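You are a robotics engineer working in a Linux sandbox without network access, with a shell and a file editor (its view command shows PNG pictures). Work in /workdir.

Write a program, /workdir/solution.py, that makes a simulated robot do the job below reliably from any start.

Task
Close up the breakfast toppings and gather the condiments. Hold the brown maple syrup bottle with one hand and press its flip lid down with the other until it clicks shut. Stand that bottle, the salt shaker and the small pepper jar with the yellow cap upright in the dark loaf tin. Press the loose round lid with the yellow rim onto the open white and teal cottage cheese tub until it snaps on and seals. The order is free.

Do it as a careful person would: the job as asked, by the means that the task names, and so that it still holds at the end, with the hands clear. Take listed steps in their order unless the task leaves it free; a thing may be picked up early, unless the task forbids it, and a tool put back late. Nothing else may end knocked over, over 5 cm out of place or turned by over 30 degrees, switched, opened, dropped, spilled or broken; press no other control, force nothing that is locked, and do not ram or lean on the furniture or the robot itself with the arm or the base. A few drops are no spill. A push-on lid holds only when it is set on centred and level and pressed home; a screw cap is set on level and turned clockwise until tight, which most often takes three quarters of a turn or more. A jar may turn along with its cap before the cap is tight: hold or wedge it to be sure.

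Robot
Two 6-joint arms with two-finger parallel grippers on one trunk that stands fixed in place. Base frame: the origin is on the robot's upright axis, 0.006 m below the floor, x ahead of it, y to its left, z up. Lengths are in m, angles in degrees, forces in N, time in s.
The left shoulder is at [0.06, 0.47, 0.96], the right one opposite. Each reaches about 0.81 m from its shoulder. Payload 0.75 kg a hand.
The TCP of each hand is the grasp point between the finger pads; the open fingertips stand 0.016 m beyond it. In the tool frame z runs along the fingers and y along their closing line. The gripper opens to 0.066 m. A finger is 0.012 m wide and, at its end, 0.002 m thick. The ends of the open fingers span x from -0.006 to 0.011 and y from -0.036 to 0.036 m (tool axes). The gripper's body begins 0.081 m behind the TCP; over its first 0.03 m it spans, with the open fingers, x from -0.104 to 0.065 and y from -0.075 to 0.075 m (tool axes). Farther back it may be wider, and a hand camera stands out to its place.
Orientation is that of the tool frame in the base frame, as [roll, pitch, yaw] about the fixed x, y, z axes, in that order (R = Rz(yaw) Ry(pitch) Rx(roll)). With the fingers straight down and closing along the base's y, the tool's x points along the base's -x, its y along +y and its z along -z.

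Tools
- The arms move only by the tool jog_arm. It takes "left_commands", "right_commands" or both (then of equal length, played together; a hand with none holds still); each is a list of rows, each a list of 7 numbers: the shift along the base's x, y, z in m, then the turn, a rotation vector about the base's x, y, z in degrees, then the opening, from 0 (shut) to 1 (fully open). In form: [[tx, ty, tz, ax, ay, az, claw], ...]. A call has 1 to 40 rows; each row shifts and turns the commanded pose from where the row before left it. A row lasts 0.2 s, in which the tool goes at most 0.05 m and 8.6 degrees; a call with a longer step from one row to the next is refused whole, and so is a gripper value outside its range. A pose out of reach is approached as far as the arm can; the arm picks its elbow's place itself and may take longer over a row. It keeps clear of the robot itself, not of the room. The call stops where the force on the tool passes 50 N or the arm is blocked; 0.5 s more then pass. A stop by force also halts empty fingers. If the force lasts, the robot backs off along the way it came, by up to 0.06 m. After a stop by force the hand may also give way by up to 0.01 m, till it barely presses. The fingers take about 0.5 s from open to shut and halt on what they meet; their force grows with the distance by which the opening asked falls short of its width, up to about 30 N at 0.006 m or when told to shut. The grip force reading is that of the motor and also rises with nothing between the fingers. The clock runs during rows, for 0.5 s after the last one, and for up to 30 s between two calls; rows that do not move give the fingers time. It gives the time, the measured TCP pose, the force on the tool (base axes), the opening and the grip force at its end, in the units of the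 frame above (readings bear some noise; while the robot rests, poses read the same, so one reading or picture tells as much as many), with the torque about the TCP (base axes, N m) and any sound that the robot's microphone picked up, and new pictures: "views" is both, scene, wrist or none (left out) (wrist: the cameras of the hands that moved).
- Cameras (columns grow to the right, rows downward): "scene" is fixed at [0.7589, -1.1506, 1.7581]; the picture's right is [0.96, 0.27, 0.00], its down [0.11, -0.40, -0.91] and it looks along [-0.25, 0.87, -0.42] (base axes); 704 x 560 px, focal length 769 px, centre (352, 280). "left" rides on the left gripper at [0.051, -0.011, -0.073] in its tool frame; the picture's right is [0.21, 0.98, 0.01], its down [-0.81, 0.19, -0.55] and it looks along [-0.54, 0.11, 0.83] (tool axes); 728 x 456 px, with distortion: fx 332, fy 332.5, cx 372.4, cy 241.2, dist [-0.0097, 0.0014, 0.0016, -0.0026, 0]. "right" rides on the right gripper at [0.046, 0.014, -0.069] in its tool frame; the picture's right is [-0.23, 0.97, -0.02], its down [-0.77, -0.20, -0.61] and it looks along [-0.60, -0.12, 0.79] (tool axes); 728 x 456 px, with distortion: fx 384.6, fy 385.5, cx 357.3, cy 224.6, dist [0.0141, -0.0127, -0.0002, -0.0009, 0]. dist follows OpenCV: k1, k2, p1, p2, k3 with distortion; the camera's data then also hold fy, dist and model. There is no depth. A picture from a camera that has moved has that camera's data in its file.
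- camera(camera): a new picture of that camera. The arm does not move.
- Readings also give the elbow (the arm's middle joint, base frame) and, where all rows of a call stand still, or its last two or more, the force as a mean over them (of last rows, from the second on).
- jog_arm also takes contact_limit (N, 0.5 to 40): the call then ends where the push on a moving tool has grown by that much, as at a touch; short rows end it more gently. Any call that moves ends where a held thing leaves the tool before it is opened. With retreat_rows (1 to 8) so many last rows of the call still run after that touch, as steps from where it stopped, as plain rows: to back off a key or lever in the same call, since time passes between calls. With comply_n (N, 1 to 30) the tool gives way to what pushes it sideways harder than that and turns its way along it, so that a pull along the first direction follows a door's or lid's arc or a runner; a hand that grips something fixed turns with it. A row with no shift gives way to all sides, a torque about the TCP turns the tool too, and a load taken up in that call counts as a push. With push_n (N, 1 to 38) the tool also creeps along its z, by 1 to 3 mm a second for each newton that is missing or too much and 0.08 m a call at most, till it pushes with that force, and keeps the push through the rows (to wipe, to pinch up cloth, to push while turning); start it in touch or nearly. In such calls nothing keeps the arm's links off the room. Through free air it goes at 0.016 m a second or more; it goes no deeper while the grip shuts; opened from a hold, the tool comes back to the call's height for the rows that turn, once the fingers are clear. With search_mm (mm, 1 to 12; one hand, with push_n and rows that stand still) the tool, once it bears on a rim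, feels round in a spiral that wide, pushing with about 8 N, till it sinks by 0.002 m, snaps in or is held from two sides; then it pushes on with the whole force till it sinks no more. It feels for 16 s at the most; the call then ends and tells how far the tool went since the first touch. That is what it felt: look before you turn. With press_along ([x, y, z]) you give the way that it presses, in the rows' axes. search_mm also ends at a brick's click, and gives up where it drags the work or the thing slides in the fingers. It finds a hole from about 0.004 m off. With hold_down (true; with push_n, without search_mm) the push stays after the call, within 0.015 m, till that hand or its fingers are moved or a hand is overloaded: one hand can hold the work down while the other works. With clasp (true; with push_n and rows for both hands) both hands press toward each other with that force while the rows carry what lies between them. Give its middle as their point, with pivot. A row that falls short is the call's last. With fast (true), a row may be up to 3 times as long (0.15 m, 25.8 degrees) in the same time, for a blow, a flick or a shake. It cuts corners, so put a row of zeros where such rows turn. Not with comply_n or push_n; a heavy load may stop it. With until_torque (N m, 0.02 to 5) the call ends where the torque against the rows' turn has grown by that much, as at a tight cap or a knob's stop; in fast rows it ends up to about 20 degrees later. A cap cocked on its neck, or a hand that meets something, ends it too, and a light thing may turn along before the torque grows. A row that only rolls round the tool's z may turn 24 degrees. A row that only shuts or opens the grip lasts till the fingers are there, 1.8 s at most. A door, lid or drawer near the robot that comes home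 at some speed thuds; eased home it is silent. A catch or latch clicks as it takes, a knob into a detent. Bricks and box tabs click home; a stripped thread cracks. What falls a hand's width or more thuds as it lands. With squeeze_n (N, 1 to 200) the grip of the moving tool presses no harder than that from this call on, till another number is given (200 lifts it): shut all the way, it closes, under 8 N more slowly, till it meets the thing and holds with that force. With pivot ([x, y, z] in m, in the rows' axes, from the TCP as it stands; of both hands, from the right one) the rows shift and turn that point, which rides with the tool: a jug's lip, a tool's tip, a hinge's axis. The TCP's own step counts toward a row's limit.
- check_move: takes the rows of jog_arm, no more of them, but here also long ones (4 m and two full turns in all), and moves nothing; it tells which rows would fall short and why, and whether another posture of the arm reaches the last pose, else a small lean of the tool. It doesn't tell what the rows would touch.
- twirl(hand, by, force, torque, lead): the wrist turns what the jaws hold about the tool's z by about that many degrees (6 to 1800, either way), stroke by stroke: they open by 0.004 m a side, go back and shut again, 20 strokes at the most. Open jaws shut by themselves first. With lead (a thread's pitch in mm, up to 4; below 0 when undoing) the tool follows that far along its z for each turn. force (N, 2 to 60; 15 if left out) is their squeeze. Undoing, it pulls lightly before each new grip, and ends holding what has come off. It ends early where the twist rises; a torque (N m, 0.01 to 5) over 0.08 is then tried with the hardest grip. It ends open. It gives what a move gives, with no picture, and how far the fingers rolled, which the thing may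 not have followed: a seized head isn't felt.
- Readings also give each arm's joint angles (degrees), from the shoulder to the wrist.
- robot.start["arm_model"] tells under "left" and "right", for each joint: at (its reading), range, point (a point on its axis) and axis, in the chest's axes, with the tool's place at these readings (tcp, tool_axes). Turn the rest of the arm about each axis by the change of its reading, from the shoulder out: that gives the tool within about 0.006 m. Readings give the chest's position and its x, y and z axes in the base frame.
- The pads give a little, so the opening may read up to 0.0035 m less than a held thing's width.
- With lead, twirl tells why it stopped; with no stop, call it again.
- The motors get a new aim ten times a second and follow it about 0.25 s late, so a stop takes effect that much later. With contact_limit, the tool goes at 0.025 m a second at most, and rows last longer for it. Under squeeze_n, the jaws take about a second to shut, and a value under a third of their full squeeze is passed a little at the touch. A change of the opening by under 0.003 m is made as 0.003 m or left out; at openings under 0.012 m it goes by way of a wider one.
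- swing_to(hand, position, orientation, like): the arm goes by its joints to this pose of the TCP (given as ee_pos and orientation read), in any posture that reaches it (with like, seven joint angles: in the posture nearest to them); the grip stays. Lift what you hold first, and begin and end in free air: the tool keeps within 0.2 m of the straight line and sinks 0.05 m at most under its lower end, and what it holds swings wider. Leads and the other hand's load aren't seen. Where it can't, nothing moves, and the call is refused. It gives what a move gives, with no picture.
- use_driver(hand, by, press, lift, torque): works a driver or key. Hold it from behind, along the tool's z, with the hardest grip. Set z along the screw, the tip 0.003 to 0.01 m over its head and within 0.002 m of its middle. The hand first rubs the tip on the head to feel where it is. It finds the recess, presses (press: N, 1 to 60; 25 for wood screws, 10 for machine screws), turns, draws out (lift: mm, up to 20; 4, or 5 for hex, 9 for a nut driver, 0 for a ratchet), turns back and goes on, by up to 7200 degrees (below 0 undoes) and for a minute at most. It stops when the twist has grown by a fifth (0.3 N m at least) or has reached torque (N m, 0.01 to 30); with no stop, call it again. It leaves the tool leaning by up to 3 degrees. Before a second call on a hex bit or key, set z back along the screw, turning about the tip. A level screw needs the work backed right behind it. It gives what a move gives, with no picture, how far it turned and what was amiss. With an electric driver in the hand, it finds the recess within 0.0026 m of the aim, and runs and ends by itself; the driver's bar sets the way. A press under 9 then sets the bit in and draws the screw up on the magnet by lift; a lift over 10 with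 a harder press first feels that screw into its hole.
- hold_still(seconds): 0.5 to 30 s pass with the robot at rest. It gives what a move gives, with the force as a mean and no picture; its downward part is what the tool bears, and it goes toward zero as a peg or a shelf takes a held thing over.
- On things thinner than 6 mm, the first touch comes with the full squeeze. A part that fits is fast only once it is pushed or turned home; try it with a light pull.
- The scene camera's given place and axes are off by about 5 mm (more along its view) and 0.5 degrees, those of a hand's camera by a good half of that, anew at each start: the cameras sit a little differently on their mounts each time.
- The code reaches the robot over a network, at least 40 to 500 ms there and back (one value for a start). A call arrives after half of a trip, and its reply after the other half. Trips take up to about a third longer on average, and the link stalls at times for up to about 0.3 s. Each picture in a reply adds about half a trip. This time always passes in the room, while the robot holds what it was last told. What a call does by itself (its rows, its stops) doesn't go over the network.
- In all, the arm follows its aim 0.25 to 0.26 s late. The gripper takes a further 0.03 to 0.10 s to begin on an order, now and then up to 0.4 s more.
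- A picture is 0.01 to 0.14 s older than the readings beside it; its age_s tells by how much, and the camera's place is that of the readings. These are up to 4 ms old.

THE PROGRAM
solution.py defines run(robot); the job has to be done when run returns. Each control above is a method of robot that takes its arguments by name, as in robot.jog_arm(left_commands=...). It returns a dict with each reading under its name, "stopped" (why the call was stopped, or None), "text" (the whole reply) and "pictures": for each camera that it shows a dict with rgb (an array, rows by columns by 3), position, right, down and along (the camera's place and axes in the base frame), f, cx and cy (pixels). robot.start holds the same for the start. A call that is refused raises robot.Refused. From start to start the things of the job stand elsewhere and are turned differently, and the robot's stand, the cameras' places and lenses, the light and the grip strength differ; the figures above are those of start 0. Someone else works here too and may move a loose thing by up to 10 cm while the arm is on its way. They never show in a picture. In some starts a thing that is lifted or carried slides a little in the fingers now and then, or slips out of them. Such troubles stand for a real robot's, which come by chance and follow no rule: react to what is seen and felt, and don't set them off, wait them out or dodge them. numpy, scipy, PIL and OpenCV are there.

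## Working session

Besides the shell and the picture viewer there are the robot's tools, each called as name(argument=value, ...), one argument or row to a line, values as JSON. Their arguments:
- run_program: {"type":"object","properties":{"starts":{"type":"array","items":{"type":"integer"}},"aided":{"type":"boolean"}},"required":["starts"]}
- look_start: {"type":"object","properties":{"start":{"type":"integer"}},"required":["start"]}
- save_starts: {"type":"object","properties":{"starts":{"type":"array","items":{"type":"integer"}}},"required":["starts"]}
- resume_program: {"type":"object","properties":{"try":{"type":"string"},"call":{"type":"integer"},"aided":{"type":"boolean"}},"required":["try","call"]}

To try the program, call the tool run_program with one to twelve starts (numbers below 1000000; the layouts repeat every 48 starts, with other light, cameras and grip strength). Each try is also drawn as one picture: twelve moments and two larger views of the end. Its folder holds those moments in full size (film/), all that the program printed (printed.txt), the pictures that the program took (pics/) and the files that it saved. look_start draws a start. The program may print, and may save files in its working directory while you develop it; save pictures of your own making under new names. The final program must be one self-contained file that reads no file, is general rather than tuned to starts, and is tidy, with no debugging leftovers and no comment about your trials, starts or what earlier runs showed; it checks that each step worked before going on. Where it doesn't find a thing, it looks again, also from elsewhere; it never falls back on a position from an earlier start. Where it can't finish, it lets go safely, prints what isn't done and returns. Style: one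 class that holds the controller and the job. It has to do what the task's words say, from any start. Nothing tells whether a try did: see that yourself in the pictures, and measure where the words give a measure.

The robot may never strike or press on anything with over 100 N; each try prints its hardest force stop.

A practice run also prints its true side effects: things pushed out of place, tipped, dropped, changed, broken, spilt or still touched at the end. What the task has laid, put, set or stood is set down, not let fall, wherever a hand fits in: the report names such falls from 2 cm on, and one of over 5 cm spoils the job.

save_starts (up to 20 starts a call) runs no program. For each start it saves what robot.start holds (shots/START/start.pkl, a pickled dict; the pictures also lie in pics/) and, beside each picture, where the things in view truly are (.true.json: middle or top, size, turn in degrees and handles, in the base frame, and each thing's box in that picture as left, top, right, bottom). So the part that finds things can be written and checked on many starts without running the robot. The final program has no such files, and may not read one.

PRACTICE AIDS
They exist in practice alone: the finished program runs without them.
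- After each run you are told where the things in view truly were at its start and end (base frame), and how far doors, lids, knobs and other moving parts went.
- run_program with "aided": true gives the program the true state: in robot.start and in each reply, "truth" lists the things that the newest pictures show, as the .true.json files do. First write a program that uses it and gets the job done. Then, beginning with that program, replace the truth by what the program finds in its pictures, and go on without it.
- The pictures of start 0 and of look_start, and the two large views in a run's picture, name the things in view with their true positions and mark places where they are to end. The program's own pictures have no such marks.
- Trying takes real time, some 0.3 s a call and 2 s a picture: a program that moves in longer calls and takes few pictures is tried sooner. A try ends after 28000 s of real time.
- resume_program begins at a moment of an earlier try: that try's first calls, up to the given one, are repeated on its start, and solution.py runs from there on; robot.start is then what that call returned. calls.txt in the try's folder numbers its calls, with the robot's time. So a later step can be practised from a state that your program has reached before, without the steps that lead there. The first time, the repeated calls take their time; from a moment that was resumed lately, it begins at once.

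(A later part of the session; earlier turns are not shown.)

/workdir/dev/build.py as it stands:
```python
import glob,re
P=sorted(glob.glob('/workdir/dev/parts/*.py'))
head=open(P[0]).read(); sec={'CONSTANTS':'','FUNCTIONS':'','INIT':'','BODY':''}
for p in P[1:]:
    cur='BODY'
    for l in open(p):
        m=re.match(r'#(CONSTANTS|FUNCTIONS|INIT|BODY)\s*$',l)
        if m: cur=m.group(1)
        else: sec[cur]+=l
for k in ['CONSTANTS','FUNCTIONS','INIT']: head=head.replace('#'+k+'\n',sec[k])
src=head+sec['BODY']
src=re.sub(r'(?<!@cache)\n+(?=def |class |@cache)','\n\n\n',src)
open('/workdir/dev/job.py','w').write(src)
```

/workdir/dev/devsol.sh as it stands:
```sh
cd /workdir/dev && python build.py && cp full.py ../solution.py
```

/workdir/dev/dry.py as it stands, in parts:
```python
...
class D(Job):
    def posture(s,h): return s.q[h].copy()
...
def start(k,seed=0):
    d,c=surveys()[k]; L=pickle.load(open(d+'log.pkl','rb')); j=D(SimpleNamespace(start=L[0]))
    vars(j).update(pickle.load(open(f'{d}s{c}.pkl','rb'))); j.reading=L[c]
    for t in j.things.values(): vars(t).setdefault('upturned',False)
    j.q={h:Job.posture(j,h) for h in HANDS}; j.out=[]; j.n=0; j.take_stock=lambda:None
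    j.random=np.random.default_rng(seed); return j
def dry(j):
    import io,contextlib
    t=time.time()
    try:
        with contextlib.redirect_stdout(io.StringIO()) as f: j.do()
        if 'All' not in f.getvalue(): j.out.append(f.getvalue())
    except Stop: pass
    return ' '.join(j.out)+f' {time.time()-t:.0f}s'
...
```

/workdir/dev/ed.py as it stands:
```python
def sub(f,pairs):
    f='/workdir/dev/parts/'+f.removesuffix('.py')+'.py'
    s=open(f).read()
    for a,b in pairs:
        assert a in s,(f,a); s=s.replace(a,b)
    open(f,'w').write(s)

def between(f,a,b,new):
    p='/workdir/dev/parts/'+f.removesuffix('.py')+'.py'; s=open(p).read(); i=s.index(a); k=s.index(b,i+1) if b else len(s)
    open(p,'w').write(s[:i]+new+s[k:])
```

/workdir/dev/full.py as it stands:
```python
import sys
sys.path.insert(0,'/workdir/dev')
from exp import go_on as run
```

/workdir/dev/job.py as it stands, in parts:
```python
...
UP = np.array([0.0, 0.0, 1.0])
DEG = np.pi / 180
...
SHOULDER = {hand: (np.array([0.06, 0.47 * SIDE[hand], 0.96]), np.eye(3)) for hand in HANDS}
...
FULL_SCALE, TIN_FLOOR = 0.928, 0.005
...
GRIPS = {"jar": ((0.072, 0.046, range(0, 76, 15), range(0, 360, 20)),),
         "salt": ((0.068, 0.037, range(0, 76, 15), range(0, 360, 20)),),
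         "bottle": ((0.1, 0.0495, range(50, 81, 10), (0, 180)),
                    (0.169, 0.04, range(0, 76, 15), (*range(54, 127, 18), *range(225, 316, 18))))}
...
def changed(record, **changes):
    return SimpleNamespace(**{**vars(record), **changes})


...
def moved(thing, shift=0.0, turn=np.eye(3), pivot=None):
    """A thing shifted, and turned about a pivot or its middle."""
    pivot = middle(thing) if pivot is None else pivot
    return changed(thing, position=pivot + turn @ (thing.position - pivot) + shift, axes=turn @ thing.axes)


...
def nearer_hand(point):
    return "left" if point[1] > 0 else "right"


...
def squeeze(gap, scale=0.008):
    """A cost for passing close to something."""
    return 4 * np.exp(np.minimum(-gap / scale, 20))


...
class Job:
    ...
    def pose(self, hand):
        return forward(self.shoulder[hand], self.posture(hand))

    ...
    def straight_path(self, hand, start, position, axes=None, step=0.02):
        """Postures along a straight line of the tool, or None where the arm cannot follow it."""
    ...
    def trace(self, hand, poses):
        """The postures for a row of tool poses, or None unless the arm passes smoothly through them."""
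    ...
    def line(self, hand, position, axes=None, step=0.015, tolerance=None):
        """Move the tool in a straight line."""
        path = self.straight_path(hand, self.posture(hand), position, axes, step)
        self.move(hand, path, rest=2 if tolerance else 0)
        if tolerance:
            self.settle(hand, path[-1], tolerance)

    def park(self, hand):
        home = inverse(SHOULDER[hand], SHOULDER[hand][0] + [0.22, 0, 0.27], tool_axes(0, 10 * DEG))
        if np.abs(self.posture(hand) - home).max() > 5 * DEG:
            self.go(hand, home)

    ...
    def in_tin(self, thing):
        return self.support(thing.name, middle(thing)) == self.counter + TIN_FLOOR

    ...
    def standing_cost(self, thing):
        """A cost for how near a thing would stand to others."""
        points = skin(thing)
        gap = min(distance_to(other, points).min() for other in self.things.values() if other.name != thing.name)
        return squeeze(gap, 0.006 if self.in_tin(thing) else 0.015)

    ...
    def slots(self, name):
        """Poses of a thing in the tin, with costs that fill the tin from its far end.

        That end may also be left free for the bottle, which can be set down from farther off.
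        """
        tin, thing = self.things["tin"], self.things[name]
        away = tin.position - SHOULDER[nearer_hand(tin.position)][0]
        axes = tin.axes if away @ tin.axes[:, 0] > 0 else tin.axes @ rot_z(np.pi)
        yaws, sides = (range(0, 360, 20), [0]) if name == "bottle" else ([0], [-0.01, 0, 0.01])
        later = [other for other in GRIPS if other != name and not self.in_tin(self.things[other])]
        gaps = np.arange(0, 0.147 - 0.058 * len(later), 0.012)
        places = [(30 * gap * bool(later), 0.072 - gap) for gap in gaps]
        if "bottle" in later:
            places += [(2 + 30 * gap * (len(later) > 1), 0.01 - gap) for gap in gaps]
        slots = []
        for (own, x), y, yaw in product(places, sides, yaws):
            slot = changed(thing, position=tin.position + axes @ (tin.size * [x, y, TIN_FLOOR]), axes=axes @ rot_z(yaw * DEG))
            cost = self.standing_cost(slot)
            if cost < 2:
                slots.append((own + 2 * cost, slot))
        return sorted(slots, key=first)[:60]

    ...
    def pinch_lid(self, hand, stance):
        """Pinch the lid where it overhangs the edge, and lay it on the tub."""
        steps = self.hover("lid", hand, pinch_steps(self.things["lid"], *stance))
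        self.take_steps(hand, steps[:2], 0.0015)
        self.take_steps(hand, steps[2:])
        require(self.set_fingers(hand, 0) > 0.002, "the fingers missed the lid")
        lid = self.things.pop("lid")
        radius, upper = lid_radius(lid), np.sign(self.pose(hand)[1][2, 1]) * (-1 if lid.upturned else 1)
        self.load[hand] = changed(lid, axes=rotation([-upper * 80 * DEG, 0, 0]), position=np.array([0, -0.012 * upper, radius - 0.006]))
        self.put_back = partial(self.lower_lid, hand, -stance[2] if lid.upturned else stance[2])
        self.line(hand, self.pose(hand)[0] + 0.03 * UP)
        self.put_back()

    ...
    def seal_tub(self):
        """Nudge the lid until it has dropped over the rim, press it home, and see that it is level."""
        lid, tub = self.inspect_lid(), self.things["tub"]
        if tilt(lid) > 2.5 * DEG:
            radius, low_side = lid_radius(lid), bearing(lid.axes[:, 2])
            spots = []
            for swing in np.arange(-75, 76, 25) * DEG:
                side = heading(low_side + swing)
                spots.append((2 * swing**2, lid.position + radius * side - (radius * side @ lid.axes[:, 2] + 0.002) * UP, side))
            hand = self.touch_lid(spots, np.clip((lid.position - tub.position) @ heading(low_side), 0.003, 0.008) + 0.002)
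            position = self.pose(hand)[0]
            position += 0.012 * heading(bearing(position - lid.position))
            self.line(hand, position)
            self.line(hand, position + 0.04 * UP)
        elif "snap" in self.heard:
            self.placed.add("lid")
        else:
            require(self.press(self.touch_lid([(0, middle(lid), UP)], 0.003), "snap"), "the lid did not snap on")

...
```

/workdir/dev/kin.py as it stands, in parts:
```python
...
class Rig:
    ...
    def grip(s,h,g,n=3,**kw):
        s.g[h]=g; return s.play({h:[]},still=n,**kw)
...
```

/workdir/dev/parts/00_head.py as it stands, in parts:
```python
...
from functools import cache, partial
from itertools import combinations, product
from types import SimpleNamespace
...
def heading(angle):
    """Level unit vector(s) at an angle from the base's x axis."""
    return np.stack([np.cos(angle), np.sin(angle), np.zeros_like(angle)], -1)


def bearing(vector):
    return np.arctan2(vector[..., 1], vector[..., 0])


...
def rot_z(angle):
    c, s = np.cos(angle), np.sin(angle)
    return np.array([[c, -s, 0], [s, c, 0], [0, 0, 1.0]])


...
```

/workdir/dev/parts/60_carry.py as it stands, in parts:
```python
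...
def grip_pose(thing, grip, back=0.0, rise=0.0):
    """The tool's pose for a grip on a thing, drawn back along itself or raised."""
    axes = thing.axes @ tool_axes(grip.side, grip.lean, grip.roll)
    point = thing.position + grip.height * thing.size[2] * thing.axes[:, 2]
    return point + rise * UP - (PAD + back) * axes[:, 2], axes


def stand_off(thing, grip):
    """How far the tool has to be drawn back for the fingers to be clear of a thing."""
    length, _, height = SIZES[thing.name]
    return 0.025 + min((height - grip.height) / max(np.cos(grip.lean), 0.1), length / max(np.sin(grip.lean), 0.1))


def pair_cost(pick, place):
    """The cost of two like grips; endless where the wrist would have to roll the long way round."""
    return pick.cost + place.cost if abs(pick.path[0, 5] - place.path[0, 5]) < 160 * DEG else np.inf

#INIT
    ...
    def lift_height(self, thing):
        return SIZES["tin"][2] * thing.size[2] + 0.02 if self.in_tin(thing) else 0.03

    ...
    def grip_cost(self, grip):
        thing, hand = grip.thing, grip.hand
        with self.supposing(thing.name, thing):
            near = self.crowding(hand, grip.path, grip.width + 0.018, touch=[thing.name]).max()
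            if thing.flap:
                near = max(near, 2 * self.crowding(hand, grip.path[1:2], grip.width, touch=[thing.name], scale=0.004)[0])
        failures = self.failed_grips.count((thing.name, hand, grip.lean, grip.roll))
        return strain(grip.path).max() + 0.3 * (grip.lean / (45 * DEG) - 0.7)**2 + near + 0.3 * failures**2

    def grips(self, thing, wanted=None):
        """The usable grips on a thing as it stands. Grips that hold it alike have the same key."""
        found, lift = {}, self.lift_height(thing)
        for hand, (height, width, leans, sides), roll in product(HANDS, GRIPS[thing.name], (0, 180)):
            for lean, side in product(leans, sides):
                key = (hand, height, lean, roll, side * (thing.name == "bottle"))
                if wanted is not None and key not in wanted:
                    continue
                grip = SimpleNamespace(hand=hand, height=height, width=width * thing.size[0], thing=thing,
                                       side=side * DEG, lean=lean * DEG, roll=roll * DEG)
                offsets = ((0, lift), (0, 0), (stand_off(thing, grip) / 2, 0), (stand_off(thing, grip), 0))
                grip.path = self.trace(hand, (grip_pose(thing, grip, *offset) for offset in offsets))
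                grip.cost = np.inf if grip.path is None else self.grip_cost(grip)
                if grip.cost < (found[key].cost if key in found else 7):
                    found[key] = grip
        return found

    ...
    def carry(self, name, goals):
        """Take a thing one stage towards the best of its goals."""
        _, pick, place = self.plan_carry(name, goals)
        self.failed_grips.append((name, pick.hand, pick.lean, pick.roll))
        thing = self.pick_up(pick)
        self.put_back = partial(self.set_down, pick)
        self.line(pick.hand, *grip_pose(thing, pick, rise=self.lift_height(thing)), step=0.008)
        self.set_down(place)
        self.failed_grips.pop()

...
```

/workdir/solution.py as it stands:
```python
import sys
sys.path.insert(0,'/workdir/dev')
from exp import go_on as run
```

```bash
cd /workdir/dev && python - <<'EOF'
from ed import *
between('60_carry','''        """Poses of a thing in the tin, with costs''',None,'''        """Poses of a thing in the tin, with costs that leave room, best at the near end, for those to come."""
        tin, thing = self.things["tin"], self.things[name]
        away = tin.position - SHOULDER[nearer_hand(tin.position)][0]
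        axes = tin.axes if away @ tin.axes[:, 0] > 0 else tin.axes @ rot_z(np.pi)
        yaws, sides = (range(0, 360, 20), [0]) if name == "bottle" else ([0], [-0.01, 0, 0.01])
        others = [self.things[other] for other in GRIPS if other != name]
        taken = [(other.position - tin.position) @ axes[:, 0] / tin.size[0] for other in others if self.in_tin(other)]
        places, later, slots = np.linspace(0.072, -0.072, 13), len(others) - len(taken), []
        for x, y, yaw in product(places, sides, yaws):
            slot = changed(thing, position=tin.position + axes @ (tin.size * [x, y, TIN_FLOOR]),
                           axes=axes @ rot_z(yaw * DEG))
            spacing = max(np.diff(sorted([x, *taken, *rest])).min() for rest in combinations(places, later))
            cost = max(self.standing_cost(slot), squeeze(spacing - 0.047, 0.006) * (later > 0))
            if cost < 2:
                slots.append((2 * cost + 7 * later**2 * (places[0] - x), slot))
        return sorted(slots, key=first)[:60]
''')
EOF
python build.py; timeout 560 python dry.py
```

```text
0 sl4.8@-0 jl2.5@-60 bl4.8S shut0.8 bl3.2@60 pinch2.2 slide74 pinch0.0 11s
1 sl2.4@-69 jl2.1@0 bl3.3S shut0.8 bl1.7@58 pinch2.9 slide66 pinch0.4 12s
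2 sl1.5@71 jl1.2@0 bl3.3S shut0.7 bl1.6@-59 pinch2.2 slide127 pinch0.1 11s
3 sl1.7@69 jl2.0@0 bl4.9S shut1.3 br1.9@-58 pinch2.5 slide41 pinch0.1 12s
4 sl2.6@70 jl1.5@0 shut1.0 bl1.7@-59 pinch2.9 slide89 pinch0.7 5s
5 sl2.8@-64 jl1.5@0 shut1.1 bl1.7@53 pinch5.6 slide66 pinch3.6 8s
6 sl2.1@-70 jl1.9@0 bl3.7S shut0.7 bl1.7@58 pinch2.5 slide105 pinch0.1 11s
7 sl1.3@-71 jl1.3@0 shut1.9 bl1.7@59 pinch2.5 slide92 pinch0.2 5s
8 sl5.1@72 TROUBLE(carry: no grip takes the jar to its place) 2s
9 sr1.2@70 jr1.3@0 br11.0P shut0.8 br1.7@-58 pinch3.5 slide198 pinch0.3 22s
10 sl2.0@69 jl1.7@0 bl3.0S shut0.8 bl1.8@-57 pinch2.5 slide54 pinch0.2 13s
11 sr5.8@-0 jr3.4@-60 br10.0P shut0.7 br7.0@72 pinch4.8 slide222 pinch0.8 22s
12 sl2.1@63 jl1.8@0 shut1.3 br1.5@-53 pinch22.1 slide40 pinch20.6 CLASPP pinch0.2 12s
13 sl1.1@-62 jl1.4@0 bl5.3S shut1.2 bl2.1@51 pinch107.1 CLASP 14s
14 sl1.3@-62 jl1.5@0 bl5.0S shut1.1 bl1.9@51 pinch39.7 CLASP 18s
15 sr1.6@72 jr1.3@0 br4.6S TROUBLE(shut_bottle: a move is out of reach) 8s
16 sl2.1@-62 jl1.6@0 shut1.2 bl1.9@62 pinch7.3 slide80 pinch7.0 slide79 pinch4.9 8s
17 sl1.0@69 jl1.3@0 shut2.4 bl1.5@-58 pinch2.5 slide111 pinch0.1 7s
22 sl1.1@63 jl1.4@0 shut3.7 bl1.9@-52 pinch66.4 CLASP 7s
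24 sl3.4@0 jl2.1@-70 bl3.3S shut0.8 bl5.0@58 pinch2.4 slide111 pinch0.3 12s
26 sl2.5@62 jl1.8@0 bl5.9S shut1.0 bl2.2@-51 pinch12.0 CLASP 14s
27 sl1.0@-62 jl1.6@0 shut1.6 bl1.9@52 pinch22.5 slide40 pinch22.6 CLASP 9s
32 sl2.9@61 jl2.0@0 shut1.9 bl2.0@-51 pinch14.6 slide40 pinch11.8 CLASPP pinch0.1 11s
37 sl1.2@-62 jl1.9@0 shut3.4 bl1.9@51 pinch15.3 CLASPP pinch0.2 9s
39 sl3.4@0 jl2.2@-72 bl4.5S TROUBLE(shut_bottle: a move is out of reach) 9s
```

```bash
cd /workdir/dev && python - <<'EOF'
from ed import *
sub('00_head',[('from itertools import combinations, product','from itertools import combinations, permutations, product')])
between('60_carry','''        """Poses of a thing in the tin, with costs''',None,'''        """Poses of a thing in the tin, with costs that allow for the things that are still to come."""
        tin, places = self.things["tin"], np.linspace(0.072, -0.072, 13)
        away = tin.position - SHOULDER[nearer_hand(tin.position)][0]
        axes = tin.axes if away @ tin.axes[:, 0] > 0 else tin.axes @ rot_z(np.pi)
        others = [self.things[other] for other in GRIPS if other != name]
        taken = [(other.position - tin.position) @ axes[:, 0] / tin.size[0] for other in others if self.in_tin(other)]
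        later = [other.name for other in others if not self.in_tin(other)]

        def slot(name, x, y, yaw):
            return changed(self.things[name], position=tin.position + axes @ (tin.size * [x, y, TIN_FLOOR]),
                           axes=axes @ rot_z(yaw * DEG))

        @cache
        def reach(name, x):
            grips = (self.grips(slot(name, x, 0, yaw)) for yaw in ((90, 270) if name == "bottle" else [0]))
            return min((grip.cost for own in grips for grip in own.values()), default=12)

        def outlook(x, rest):
            cost = 2 * squeeze(np.diff(sorted([x, *taken, *rest])).min() - 0.047, 0.006) if rest else 0
            if cost > 4:
                return np.inf
            return cost + sum(reach(other, place) + (place > x) * (1 if other == "bottle" else 12)
                              for other, place in zip(later, rest))

        slots = []
        for x in places:
            own = min(outlook(x, rest) for rest in permutations(places, len(later)))
            for y, yaw in product([0], range(0, 360, 20)) if name == "bottle" else product((-0.01, 0, 0.01), [0]):
                cost = self.standing_cost(slot(name, x, y, yaw))
                if cost < 2 and own < np.inf:
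                    slots.append((own + 2 * cost, slot(name, x, y, yaw)))
        slots.sort(key=first)
        return [(cost - slots[0][0], pose) for cost, pose in slots[:60]]
''')
EOF
python build.py; timeout 560 python dry.py 0 8 11 24 1; export OMP_NUM_THREADS=1; python - <<'EOF'
import dry,traceback
for k in (15,39,8):
    j=dry.start(k)
    def att(step,*a):
        try: step(*a)
        except RuntimeError as e:
            print(k,e,[(f.name,f.line[:90]) for f in traceback.extract_tb(e.__traceback__)[-4:-1]]); print({h:(j.q[h]/dry.DEG).round() for h in j.q}); raise dry.Stop
        return True
    j.attempt=att; dry.dry(j)
EOF
```

```text
0 sl5.5@-0 jl4.0@-60 bl4.8S shut0.8 bl2.3@60 pinch2.2 slide74 pinch0.0 11s
8 sl16.1@-12 jl12.6@60 bl4.5S TROUBLE(shut_bottle: no free way for the arm) 14s
11 sr5.8@48 jr3.2@-12 br10.0P shut0.7 br1.8@-72 pinch4.8 slide222 pinch0.8 21s
24 sl4.0@-12 jl3.5@-70 bl3.3S shut0.8 bl2.9@58 pinch2.4 slide111 pinch0.3 13s
1 sl2.1@-69 jl1.5@0 bl3.3S shut0.8 bl0.2@58 pinch2.9 slide66 pinch0.4 14s
```

```bash
cd /workdir/dev; export OMP_NUM_THREADS=1; python - <<'EOF'
from dry import *
import traceback
for k in (15,39,8):
    j=start(k)
    def att(step,*a):
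        try: step(*a)
        except RuntimeError as e:
            print(k,e,[(f.name,f.line[:90]) for f in traceback.extract_tb(e.__traceback__)[-4:-1]],{h:(j.q[h]/DEG).round() for h in j.q},file=sys.stderr); raise Stop
        return True
    pc=j.plan_carry
    def p(*a):
        r=pc(*a); print(a[0],r[1].lean/DEG,(r[1].path[[0,1,-1]]/DEG).round().tolist(),(r[2].path[[0,1,-1]]/DEG).round().tolist(),file=sys.stderr); return r
    j.plan_carry=p; j.attempt=att; dry(j)
j=start(8); tin=j.things['tin']
for n in GRIPS:
    print(n,[round(min((g.cost for yaw in ((90,270) if n=='bottle' else (0,)) for g in j.grips(changed(j.things[n],position=tin.position+tin.axes@[x,0,.005],axes=tin.axes@rot_z(yaw*DEG))).values()),default=12),1) for x in np.linspace(-.072,.072,13)])
EOF
```

```text
jar [12, 12, 12, np.float64(3.1), np.float64(3.5), np.float64(4.5), np.float64(6.2), np.float64(6.3), np.float64(1.7), np.float64(1.3), np.float64(1.0), np.float64(0.8), np.float64(0.9)]
salt [12, 12, 12, np.float64(3.0), np.float64(3.3), np.float64(3.7), np.float64(6.0), np.float64(5.3), np.float64(1.9), np.float64(1.3), np.float64(0.9), np.float64(0.6), np.float64(0.7)]
bottle [12, 12, 12, 12, np.float64(5.1), np.float64(5.5), np.float64(1.4), np.float64(1.1), np.float64(1.0), np.float64(0.9), np.float64(1.0), np.float64(0.9), np.float64(0.8)]salt 45.0 [[14.0, 24.0, 74.0, 45.0, 68.0, -78.0], [14.0, 26.0, 78.0, 46.0, 64.0, -82.0], [9.0, 21.0, 77.0, 45.0, 71.0, -82.0]] [[10.0, 32.0, 48.0, -27.0, 64.0, 39.0], [10.0, 32.0, 67.0, -33.0, 48.0, 50.0], [13.0, 24.0, 72.0, -34.0, 52.0, 52.0]]
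jar 29.999999999999996 [[21.0, -17.0, 118.0, -30.0, 76.0, 88.0], [21.0, -15.0, 123.0, -31.0, 70.0, 91.0], [28.0, -18.0, 114.0, -30.0, 85.0, 91.0]] [[-1.0, 24.0, 54.0, -2.0, 72.0, 5.0], [-1.0, 23.0, 74.0, -3.0, 54.0, 6.0], [-0.0, 15.0, 74.0, -3.0, 61.0, 6.0]]
bottle 45.0 [[-3.0, -24.0, 112.0, -13.0, 49.0, 19.0], [-3.0, -24.0, 118.0, -15.0, 43.0, 21.0], [-1.0, -29.0, 116.0, -15.0, 50.0, 21.0]] [[42.0, 29.0, 47.0, 34.0, 73.0, -49.0], [42.0, 27.0, 56.0, 35.0, 68.0, -53.0], [39.0, 23.0, 56.0, 35.0, 72.0, -53.0]]
15 a move is out of reach [('press', 'self.line(hand, self.pose(hand)[0] + 0.04 * UP, tolerance=0.008)'), ('line', 'self.move(hand, path, rest=2 if tolerance else 0)'), ('move', 'require(path, "a move is out of reach")')] {'left': array([-48.,  32.,  37., -16.,  80.,  25.]), 'right': array([ 71.,  32.,  75., -75.,  66., -80.])}
salt 59.99999999999999 [[-40.0, 2.0, 115.0, 66.0, 69.0, -110.0], [-40.0, 5.0, 118.0, 68.0, 67.0, -115.0], [-48.0, 2.0, 116.0, 64.0, 75.0, -114.0]] [[16.0, 49.0, 26.0, -2.0, 45.0, 2.0], [16.0, 46.0, 50.0, -3.0, 24.0, 3.0], [16.0, 34.0, 67.0, -4.0, 20.0, 4.0]]
jar 45.0 [[56.0, 6.0, 100.0, -47.0, 69.0, 92.0], [56.0, 8.0, 104.0, -49.0, 65.0, 96.0], [62.0, 4.0, 100.0, -47.0, 74.0, 95.0]] [[16.0, 36.0, 40.0, -1.0, 59.0, 2.0], [16.0, 34.0, 62.0, -2.0, 39.0, 2.0], [16.0, 24.0, 71.0, -2.0, 40.0, 2.0]]
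bottle 59.99999999999999 [[-20.0, 16.0, 89.0, 57.0, 96.0, 69.0], [-20.0, 18.0, 93.0, 56.0, 93.0, 65.0], [-28.0, 19.0, 83.0, 55.0, 103.0, 67.0]] [[-70.0, 27.0, 72.0, 61.0, 68.0, 92.0], [-70.0, 28.0, 76.0, 63.0, 66.0, 87.0], [-77.0, 23.0, 77.0, 61.0, 74.0, 87.0]]
39 a move is out of reach [('press', 'self.line(hand, self.pose(hand)[0] + 0.04 * UP, tolerance=0.008)'), ('line', 'self.move(hand, path, rest=2 if tolerance else 0)'), ('move', 'require(path, "a move is out of reach")')] {'left': array([-48.,  27.,  44., -15.,  77.,  26.]), 'right': array([ 73.,  33.,  74., -74.,  69., -79.])}
salt 59.99999999999999 [[-68.0, 39.0, 55.0, 60.0, 69.0, -83.0], [-68.0, 40.0, 59.0, 61.0, 66.0, -88.0], [-73.0, 36.0, 62.0, 61.0, 71.0, -89.0]] [[-25.0, 39.0, 42.0, -21.0, 42.0, 24.0], [-25.0, 39.0, 61.0, -35.0, 25.0, 40.0], [-23.0, 29.0, 74.0, -41.0, 24.0, 47.0]]
jar 45.0 [[-32.0, -11.0, 119.0, 46.0, 78.0, -104.0], [-32.0, -9.0, 123.0, 47.0, 74.0, -109.0], [-40.0, -11.0, 117.0, 44.0, 85.0, -108.0]] [[-32.0, 28.0, 53.0, 10.0, 55.0, -14.0], [-32.0, 28.0, 71.0, 13.0, 37.0, -19.0], [-33.0, 19.0, 78.0, 14.0, 39.0, -20.0]]
bottle 70.0 [[-20.0, 26.0, 79.0, -64.0, 106.0, -67.0], [-20.0, 28.0, 82.0, -62.0, 104.0, -62.0], [-14.0, 32.0, 70.0, -62.0, 113.0, -66.0]] [[-74.0, 21.0, 87.0, 75.0, 69.0, 77.0], [-74.0, 23.0, 90.0, 77.0, 68.0, 72.0], [-82.0, 19.0, 91.0, 74.0, 75.0, 73.0]]
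8 no free way for the arm [('set_down', 'self.go(hand, place.path[0])'), ('go', 'try: super().go(h,goal)'), ('go', 'require(best < 80, "no free way for the arm")')] {'left': array([-20.,  26.,  79., -64., 106., -67.]), 'right': array([  0., -23.,  79.,   0., 114.,   0.])}
```

```bash
cd /workdir/dev && python - <<'EOF'
from ed import *
sub('60_carry',[('''                offsets = ((0, lift), (0, 0), (stand_off(thing, grip) / 2, 0), (stand_off(thing, grip), 0))
                grip.path = self.trace(hand, (grip_pose(thing, grip, *offset) for offset in offsets))
''','''                for back in (0, 0.03, 0.06):
                    grip.lift = (back, lift - back * np.cos(grip.lean))
                    offsets = (grip.lift, (0, 0), (stand_off(thing, grip) / 2, 0), (stand_off(thing, grip), 0))
                    grip.path = self.trace(hand, (grip_pose(thing, grip, *offset) for offset in offsets))
                    if grip.path is not None or lean < 45:
                        break
'''),
('''        failures = self''','''        if grip.lift[0]:
            shift = grip_pose(thing, grip, *grip.lift)[0] - grip_pose(thing, grip)[0]
            near = max(near, self.standing_cost(moved(thing, 0.8 * shift))) + 10 * grip.lift[0]
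        failures = self'''),
('*grip_pose(thing, pick, rise=self.lift_height(thing)), step','*grip_pose(thing, pick, *pick.lift), step'),
('''    """The cost of two like grips; endless where the wrist would have to roll the long way round."""
    return pick.cost + place.cost if abs(pick.path[0, 5] - place.path[0, 5]) < 160 * DEG else np.inf
''','''    """The cost of two like grips and of the wrist's swing between them, which must not go the long way round."""
    swing = np.abs(pick.path[0] - place.path[0])
    return pick.cost + place.cost + (swing[3] / (130 * DEG))**4 if swing[5] < 160 * DEG else np.inf
''')])
sub('50_plan',[('''    def park(self, hand):
''','''    def rise(self, hand, height, tolerance=None):
        """Raise the tool, drawing it in where it cannot go straight up."""
        q, position = self.posture(hand), self.pose(hand)[0]
        goals = [position + height * UP - back * heading(q[0]) for back in (0, 0.015, 0.03, 0.06)]
        goal = next((goal for goal in goals if self.straight_path(hand, q, goal)), goals[-1])
        self.line(hand, goal, tolerance=tolerance)

    def park(self, hand):
''')])
sub('70_flap',[('self.line(hand, self.pose(hand)[0] + 0.04 * UP, tolerance=0.008)','self.rise(hand, 0.04, tolerance=0.008)')])
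sub('80_lid',[('self.line(hand, self.pose(hand)[0] + 0.03 * UP)','self.rise(hand, 0.03)'),
('''            position += 0.012 * heading(bearing(position - lid.position))
            self.line(hand, position)
            self.line(hand, position + 0.04 * UP)
''','''            self.line(hand, position + 0.012 * heading(bearing(position - lid.position)))
            self.rise(hand, 0.04)
''')])
EOF
python build.py; timeout 560 python dry.py 0 8 11 24 15 39; grep -n "def stand_up" -A8 parts/60_carry.py
```

```text
0 sl4.1@48 jl1.3@-12 bl4.8S shut0.8 bl0.2@-71 pinch2.2 slide74 pinch0.0 13s
8 sl3.3@-48 jl1.4@12 bl4.6S shut0.8 bl0.7@72 pinch3.6 slide81 pinch0.2 12s
11 sr5.5@72 jr2.4@0 br10.0P shut0.7 br1.1@-60 pinch4.8 slide222 pinch0.8 23s
24 sl2.5@46 jl1.2@-12 bl3.3S shut0.8 bl0.2@-70 pinch2.4 slide111 pinch0.3 13s
15 sr1.4@72 jr0.6@0 br4.6S shut1.1 br0.2@-60 pinch2.3 slide62 pinch0.2 14s
39 sl3.3@0 jl5.1@-72 bl4.5S shut0.9 bl5.5@72 pinch2.2 slide77 pinch0.1 14s
231:    def stand_up(self, name):
232-        _, grip, stages = self.plan_righting(self.things[name])
233-        self.pick_up(grip)
234-        self.put_back = None
235-        for stage in stages[1:]:
236-            self.line(grip.hand, *grip_pose(stage, grip, rise=0.003), step=0.008)
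237-        self.set_down(changed(grip, thing=stages[-1]))
238-
239-    def slots(self, name):
```

```bash
cd /workdir && sh dev/devsol.sh
```

```text
(no output)
```

run_program(
  starts=[8,17,39,18,19,20,21,23],
  aided=true,
)

```text
start 8: the program ran to its end; ended at 595 s after 227 calls; force stops 0; side effects: none; picture: runs/061_start8/film.png
truly, at the start (base frame, m): maple flavor bottle middle [0.369, 0.166, 1.013], turned -133.0 degrees; maple flavor bottle flip lid middle [0.389, 0.147, 1.123], turned to 100.0 degrees (shut 0.0, open 150.0); spice jar middle [0.376, 0.45, 0.978], turned 114.0 degrees; salt shaker middle [0.438, -0.025, 0.974], turned -108.0 degrees; dairy tub middle [0.565, -0.093, 0.983], turned 158.0 degrees; lid middle [0.376, 0.45, 1.025], turned 114.0 degrees; flour ramekin middle [0.57, -0.512, 0.949], turned -94.0 degrees; rolling pin middle [0.391, 0.748, 0.952], turned -84.0 degrees; pastry blender middle [0.596, -0.713, 0.939], turned -84.0 degrees; lid middle [0.449, -0.142, 0.929], turned -81.0 degrees
truly, at the end (base frame, m): maple flavor bottle middle [0.656, 0.138, 1.017], turned -139.0 degrees; maple flavor bottle flip lid middle [0.656, 0.138, 1.111], turned to -0.0 degrees (shut 0.0, open 150.0); spice jar middle [0.599, 0.162, 0.982], turned 34.0 degrees; salt shaker middle [0.708, 0.121, 0.979], turned -129.0 degrees; dairy tub middle [0.564, -0.092, 0.983], turned 158.0 degrees; flour ramekin middle [0.57, -0.512, 0.949], turned -94.0 degrees
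truly, parts that move: maple flavor bottle flip lid turns from 0 (shut) to 150 (open) degrees: 100 at the start, -0 to 100 on the way, -0 at the end; island middle drawer slides from 0 (shut) to 427 (open) mm: 0 at the start, 0 to 0 on the way, 0 at the end
All done.

start 17: the program ran to its end; ended at 581 s after 212 calls; force stops 0; side effects: none; picture: runs/061_start17/film.png
truly, at the start (base frame, m): maple flavor bottle middle [0.387, 0.144, 0.986], turned 76.0 degrees; maple flavor bottle flip lid middle [0.356, 0.152, 1.089], turned to 118.8 degrees (shut 0.0, open 150.0); loaf tin top [0.606, 0.236, 0.904], turned -5.0 degrees; spice jar middle [0.311, 0.062, 0.951], turned -38.0 degrees; salt shaker middle [0.287, 0.168, 0.946], turned 40.0 degrees; dairy tub middle [0.492, -0.013, 0.956], turned -167.0 degrees; lid middle [0.311, 0.062, 0.998], turned -38.0 degrees; flour ramekin middle [0.439, -0.491, 0.923], turned -109.0 degrees; pastry blender middle [0.475, -0.742, 0.913], turned -86.0 degrees; teaspoon middle [0.609, -0.495, 0.907], turned -52.0 degrees; loaf tin middle [0.606, 0.236, 0.936], turned -5.0 degrees; lid middle [0.394, -0.127, 0.904], turned -120.0 degrees
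truly, at the end (base frame, m): maple flavor bottle middle [0.548, 0.24, 0.99], turned 55.0 degrees; maple flavor bottle flip lid middle [0.549, 0.24, 1.081], turned to -0.0 degrees (shut 0.0, open 150.0); spice jar middle [0.606, 0.234, 0.955], turned -43.0 degrees; salt shaker middle [0.677, 0.231, 0.95], turned 35.0 degrees; dairy tub middle [0.484, -0.016, 0.956], turned -167.0 degrees; rolling pin middle [0.317, 0.645, 0.929], turned -70.0 degrees; flour ramekin middle [0.439, -0.491, 0.923], turned -109.0 degrees
truly, parts that move: maple flavor bottle flip lid turns from 0 (shut) to 150 (open) degrees: 118.8 at the start, -0 to 118.8 on the way, -0 at the end; island middle drawer slides from 0 (shut) to 416 (open) mm: 0 at the start, 0 to 0 on the way, 0 at the end
All done.

start 39: the program ran to its end; ended at 611 s after 245 calls; force stops 0; side effects: none; picture: runs/061_start39/film.png
truly, at the start (base frame, m): maple flavor bottle middle [0.47, 0.502, 1.011], turned 87.0 degrees; maple flavor bottle flip lid middle [0.44, 0.504, 1.121], turned to 104.8 degrees (shut 0.0, open 150.0); loaf tin top [0.705, 0.653, 0.926], turned -165.0 degrees; spice jar middle [0.405, 0.733, 0.976], turned 170.0 degrees; salt shaker middle [0.452, 0.368, 0.969], turned -39.0 degrees; dairy tub middle [0.604, 0.361, 0.981], turned -141.0 degrees; lid middle [0.405, 0.733, 1.023], turned 170.0 degrees; pastry blender middle [0.552, -0.376, 0.937], turned -88.0 degrees; lid middle [0.445, 0.189, 0.927], turned -111.0 degrees; flour ramekin middle [0.485, -0.2, 0.947], turned -40.0 degrees
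truly, at the end (base frame, m): maple flavor bottle middle [0.775, 0.675, 1.015], turned 75.0 degrees; maple flavor bottle flip lid middle [0.776, 0.675, 1.11], turned to -0.0 degrees (shut 0.0, open 150.0); loaf tin top [0.705, 0.653, 0.926], turned -165.0 degrees; spice jar middle [0.635, 0.635, 0.98], turned -156.0 degrees; salt shaker middle [0.706, 0.652, 0.974], turned -64.0 degrees; dairy tub middle [0.603, 0.361, 0.981], turned -142.0 degrees; pastry blender middle [0.552, -0.376, 0.937], turned -88.0 degrees; lid middle [0.603, 0.361, 1.038], turned -80.0 degrees; lid middle [0.635, 0.635, 1.028], turned -156.0 degrees; flour ramekin middle [0.485, -0.2, 0.947], turned -40.0 degrees
truly, parts that move: maple flavor bottle flip lid turns from 0 (shut) to 150 (open) degrees: 104.8 at the start, -0 to 104.9 on the way, -0 at the end; kitchen scale tare button slides from 0 (shut) to 2 (open) mm: -0 at the start, -0 to -0 on the way, -0 at the end; island middle drawer slides from 0 (shut) to 430 (open) mm: 0 at the start, 0 to 0 on the way, 0 at the end; island right drawer slides from 0 (shut) to 430 (open) mm: 0 at the start, 0 to 0 on the way, 0 at the end
All done.

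start 18: the program ran to its end; ended at 499 s after 196 calls; force stops 0; side effects: none; picture: runs/061_start18/film.png
truly, at the start (base frame, m): maple flavor bottle middle [0.38, 0.012, 0.909], turned -64.0 degrees; maple flavor bottle flip lid middle [0.407, 0.026, 1.004], turned to 121.6 degrees (shut 0.0, open 150.0); loaf tin top [0.595, 0.176, 0.833], turned -180.0 degrees; spice jar middle [0.399, 0.178, 0.877], turned -26.0 degrees; salt shaker middle [0.288, 0.022, 0.869], turned 100.0 degrees; dairy tub middle [0.549, -0.162, 0.882], turned 37.0 degrees; lid middle [0.399, 0.178, 0.92], turned -26.0 degrees; lid middle [0.367, -0.176, 0.834], turned -130.0 degrees; loaf tin middle [0.595, 0.176, 0.863], turned -180.0 degrees
truly, at the end (base frame, m): maple flavor bottle middle [0.527, 0.171, 0.913], turned -80.0 degrees; maple flavor bottle flip lid middle [0.527, 0.171, 0.997], turned to -0.0 degrees (shut 0.0, open 150.0); loaf tin top [0.595, 0.176, 0.833], turned -180.0 degrees; spice jar middle [0.592, 0.174, 0.881], turned -45.0 degrees; salt shaker middle [0.663, 0.175, 0.873], turned 101.0 degrees; dairy tub middle [0.544, -0.159, 0.882], turned 37.0 degrees; flour ramekin middle [0.342, -0.551, 0.851], turned -145.0 degrees; rolling pin middle [0.37, 0.64, 0.858], turned -76.0 degrees
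truly, parts that move: maple flavor bottle flip lid turns from 0 (shut) to 150 (open) degrees: 121.6 at the start, -0 to 121.6 on the way, -0 at the end; island middle drawer slides from 0 (shut) to 385 (open) mm: 0 at the start, 0 to 0 on the way, 0 at the end; island right drawer slides from 0 (shut) to 385 (open) mm: 0 at the start, 0 to 0 on the way, 0 at the end
All done.

start 19: the program ran to its end; ended at 504 s after 176 calls; force stops 0; side effects: none; picture: runs/061_start19/film.png
truly, at the start (base frame, m): maple flavor bottle middle [0.288, 0.079, 0.916], turned 139.0 degrees; maple flavor bottle flip lid middle [0.268, 0.056, 1.012], turned to 119.7 degrees (shut 0.0, open 150.0); spice jar middle [0.476, -0.037, 0.883], turned 154.0 degrees; salt shaker middle [0.432, 0.329, 0.875], turned -70.0 degrees; dairy tub middle [0.465, -0.25, 0.888], turned 84.0 degrees; lid middle [0.476, -0.037, 0.927], turned 154.0 degrees; lid middle [0.37, -0.149, 0.839], turned -108.0 degrees; loaf tin middle [0.601, 0.155, 0.869], turned -55.0 degrees; flour ramekin middle [0.358, -0.428, 0.857], turned -115.0 degrees
truly, at the end (base frame, m): maple flavor bottle middle [0.57, 0.198, 0.919], turned -175.0 degrees; maple flavor bottle flip lid middle [0.57, 0.199, 1.005], turned to -0.0 degrees (shut 0.0, open 150.0); spice jar middle [0.603, 0.154, 0.887], turned 159.0 degrees; salt shaker middle [0.639, 0.1, 0.879], turned -25.0 degrees; dairy tub middle [0.467, -0.249, 0.888], turned 84.0 degrees; flour ramekin middle [0.358, -0.428, 0.857], turned -115.0 degrees; lid middle [0.467, -0.249, 0.94], turned -147.0 degrees; pastry blender middle [0.436, -0.647, 0.847], turned -88.0 degrees
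truly, parts that move: maple flavor bottle flip lid turns from 0 (shut) to 150 (open) degrees: 119.7 at the start, -0 to 119.7 on the way, -0 at the end; island left drawer slides from 0 (shut) to 389 (open) mm: 0 at the start, 0 to 0 on the way, 0 at the end; island middle drawer slides from 0 (shut) to 389 (open) mm: 0 at the start, 0 to 0 on the way, 0 at the end; island right drawer slides from 0 (shut) to 389 (open) mm: 0 at the start, 0 to 0 on the way, 0 at the end; kitchen scale tare button slides from 0 (shut) to 2 (open) mm: -0 at the start, -0 to -0 on the way, -0 at the end
All done.

start 20: the program ran to its end; ended at 379 s after 156 calls; force stops 4, the hardest at 50 N; side effects: syrup bottle is still touched; picture: runs/061_start20/film.png
truly, at the start (base frame, m): maple flavor bottle middle [0.42, 0.119, 0.907], turned -68.0 degrees; maple flavor bottle flip lid middle [0.447, 0.13, 1.002], turned to 118.2 degrees (shut 0.0, open 150.0); loaf tin top [0.628, 0.074, 0.831], turned -166.0 degrees; spice jar middle [0.425, 0.232, 0.875], turned -166.0 degrees; salt shaker middle [0.382, -0.105, 0.868], turned -69.0 degrees; dairy tub middle [0.492, -0.176, 0.88], turned 73.0 degrees; lid middle [0.425, 0.232, 0.918], turned -166.0 degrees; lid middle [0.369, -0.225, 0.832], turned -153.0 degrees; loaf tin middle [0.628, 0.074, 0.861], turned -166.0 degrees
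truly, at the end (base frame, m): maple flavor bottle middle [0.684, 0.105, 0.93], turned -103.0 degrees; maple flavor bottle flip lid middle [0.678, 0.105, 1.013], turned to -0.0 degrees (shut 0.0, open 150.0); loaf tin top [0.628, 0.079, 0.831], turned -164.0 degrees; spice jar middle [0.576, 0.073, 0.879], turned -90.0 degrees; salt shaker middle [0.629, 0.078, 0.872], turned -33.0 degrees; dairy tub middle [0.492, -0.176, 0.88], turned 73.0 degrees; lid middle [0.576, 0.073, 0.921], turned -90.0 degrees; loaf tin middle [0.628, 0.079, 0.861], turned -164.0 degrees; biscuit ring middle [0.786, 0.293, 0.868], turned -41.0 degrees; fork middle [0.94, 0.25, 0.838], turned -130.0 degrees; glass batter bowl middle [0.947, -0.091, 0.889], turned -78.0 degrees; flour ramekin middle [0.427, -0.519, 0.85], turned -62.0 degrees; cereal bowl middle [0.596, -0.301, 0.86], turned -142.0 degrees
truly, parts that move: maple flavor bottle flip lid turns from 0 (shut) to 150 (open) degrees: 118.2 at the start, -0 to 118.3 on the way, -0 at the end; island middle drawer slides from 0 (shut) to 381 (open) mm: 0 at the start, 0 to 0 on the way, 0 at the end
Trouble: a move fell short: stopped in row 5 (left hand): the force on the tool passed its limit at 50 N (the readings are from after the stop); the commanded pose is now the measured one
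Trouble: a move fell short: stopped in row 3 (left hand): the force on the tool passed its limit at 50 N (the readings are from after the stop); the commanded pose is now the measured one
Trouble: a move fell short: stopped in row 3 (left hand): the force on the tool passed its limit at 50 N (the readings are from after the stop); the commanded pose is now the measured one
gave up (dev)

start 21: the program ran to its end; ended at 846 s after 311 calls; force stops 0; side effects: none; picture: runs/061_start21/film.png
truly, at the start (base frame, m): maple flavor bottle middle [0.554, 0.04, 1.011], turned 46.0 degrees; maple flavor bottle flip lid middle [0.528, 0.065, 1.115], turned to 128.7 degrees (shut 0.0, open 150.0); spice jar middle [0.369, 0.183, 0.975], turned -23.0 degrees; salt shaker middle [0.363, 0.051, 0.972], turned -35.0 degrees; dairy tub middle [0.619, -0.172, 0.98], turned 52.0 degrees; flour ramekin middle [0.493, -0.595, 0.946], turned -35.0 degrees; lid middle [0.369, 0.183, 1.023], turned -23.0 degrees; lid middle [0.481, -0.296, 0.926], turned -73.0 degrees; rolling pin middle [0.416, 0.768, 0.949], turned -123.0 degrees; pastry blender middle [0.529, -0.761, 0.936], turned -89.0 degrees
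truly, at the end (base frame, m): maple flavor bottle middle [0.769, 0.218, 1.015], turned 84.0 degrees; maple flavor bottle flip lid middle [0.769, 0.218, 1.109], turned to -0.0 degrees (shut 0.0, open 150.0); loaf tin top [0.707, 0.213, 0.925], turned 4.0 degrees; spice jar middle [0.631, 0.207, 0.979], turned -39.0 degrees; salt shaker middle [0.696, 0.212, 0.976], turned -50.0 degrees; dairy tub middle [0.619, -0.172, 0.98], turned 52.0 degrees; lid middle [0.631, 0.207, 1.027], turned -39.0 degrees; lid middle [0.619, -0.172, 1.038], turned -92.0 degrees; loaf tin middle [0.707, 0.213, 0.959], turned 4.0 degrees; flour ramekin middle [0.493, -0.595, 0.946], turned -35.0 degrees
truly, parts that move: maple flavor bottle flip lid turns from 0 (shut) to 150 (open) degrees: 128.7 at the start, -0 to 128.7 on the way, -0 at the end; island middle drawer slides from 0 (shut) to 430 (open) mm: 0 at the start, 0 to 0 on the way, 0 at the end; island right drawer slides from 0 (shut) to 430 (open) mm: 0 at the start, 0 to 0 on the way, 0 at the end
Trouble: a move is out of reach
Trouble: a move is out of reach
Trouble: the salt is not to be seen
gave up (dev)

start 23: the program ran to its end; ended at 624 s after 254 calls; force stops 0; side effects: none; picture: runs/061_start23/film.png
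truly, at the start (base frame, m): maple flavor bottle middle [0.413, -0.022, 0.876], turned -35.0 degrees; maple flavor bottle flip lid middle [0.432, 0.005, 0.964], turned to 141.6 degrees (shut 0.0, open 150.0); loaf tin top [0.612, 0.077, 0.802], turned 176.0 degrees; spice jar middle [0.307, 0.252, 0.845], turned -168.0 degrees; salt shaker middle [0.462, -0.121, 0.842], turned -119.0 degrees; dairy tub middle [0.496, -0.241, 0.85], turned -90.0 degrees; lid middle [0.307, 0.252, 0.887], turned -168.0 degrees; lid middle [0.363, -0.306, 0.803], turned -40.0 degrees; flour ramekin middle [0.377, -0.456, 0.82], turned -145.0 degrees; loaf tin middle [0.612, 0.077, 0.831], turned 176.0 degrees
truly, at the end (base frame, m): maple flavor bottle middle [0.663, 0.073, 0.88], turned 57.0 degrees; maple flavor bottle flip lid middle [0.664, 0.072, 0.962], turned to -0.0 degrees (shut 0.0, open 150.0); loaf tin top [0.612, 0.077, 0.802], turned 176.0 degrees; spice jar middle [0.546, 0.076, 0.849], turned 109.0 degrees; salt shaker middle [0.613, 0.079, 0.845], turned 158.0 degrees; dairy tub middle [0.491, -0.238, 0.85], turned -85.0 degrees; rolling pin middle [0.361, 0.532, 0.823], turned -69.0 degrees; flour ramekin middle [0.377, -0.456, 0.82], turned -145.0 degrees
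truly, parts that move: maple flavor bottle flip lid turns from 0 (shut) to 150 (open) degrees: 141.6 at the start, -0 to 141.7 on the way, -0 at the end; island middle drawer slides from 0 (shut) to 375 (open) mm: 0 at the start, 0 to 0 on the way, 0 at the end; island left drawer slides from 0 (shut) to 375 (open) mm: 0 at the start, 0 to 0 on the way, 0 at the end; island right drawer slides from 0 (shut) to 375 (open) mm: 0 at the start, 0 to 0 on the way, 0 at the end
All done.
```

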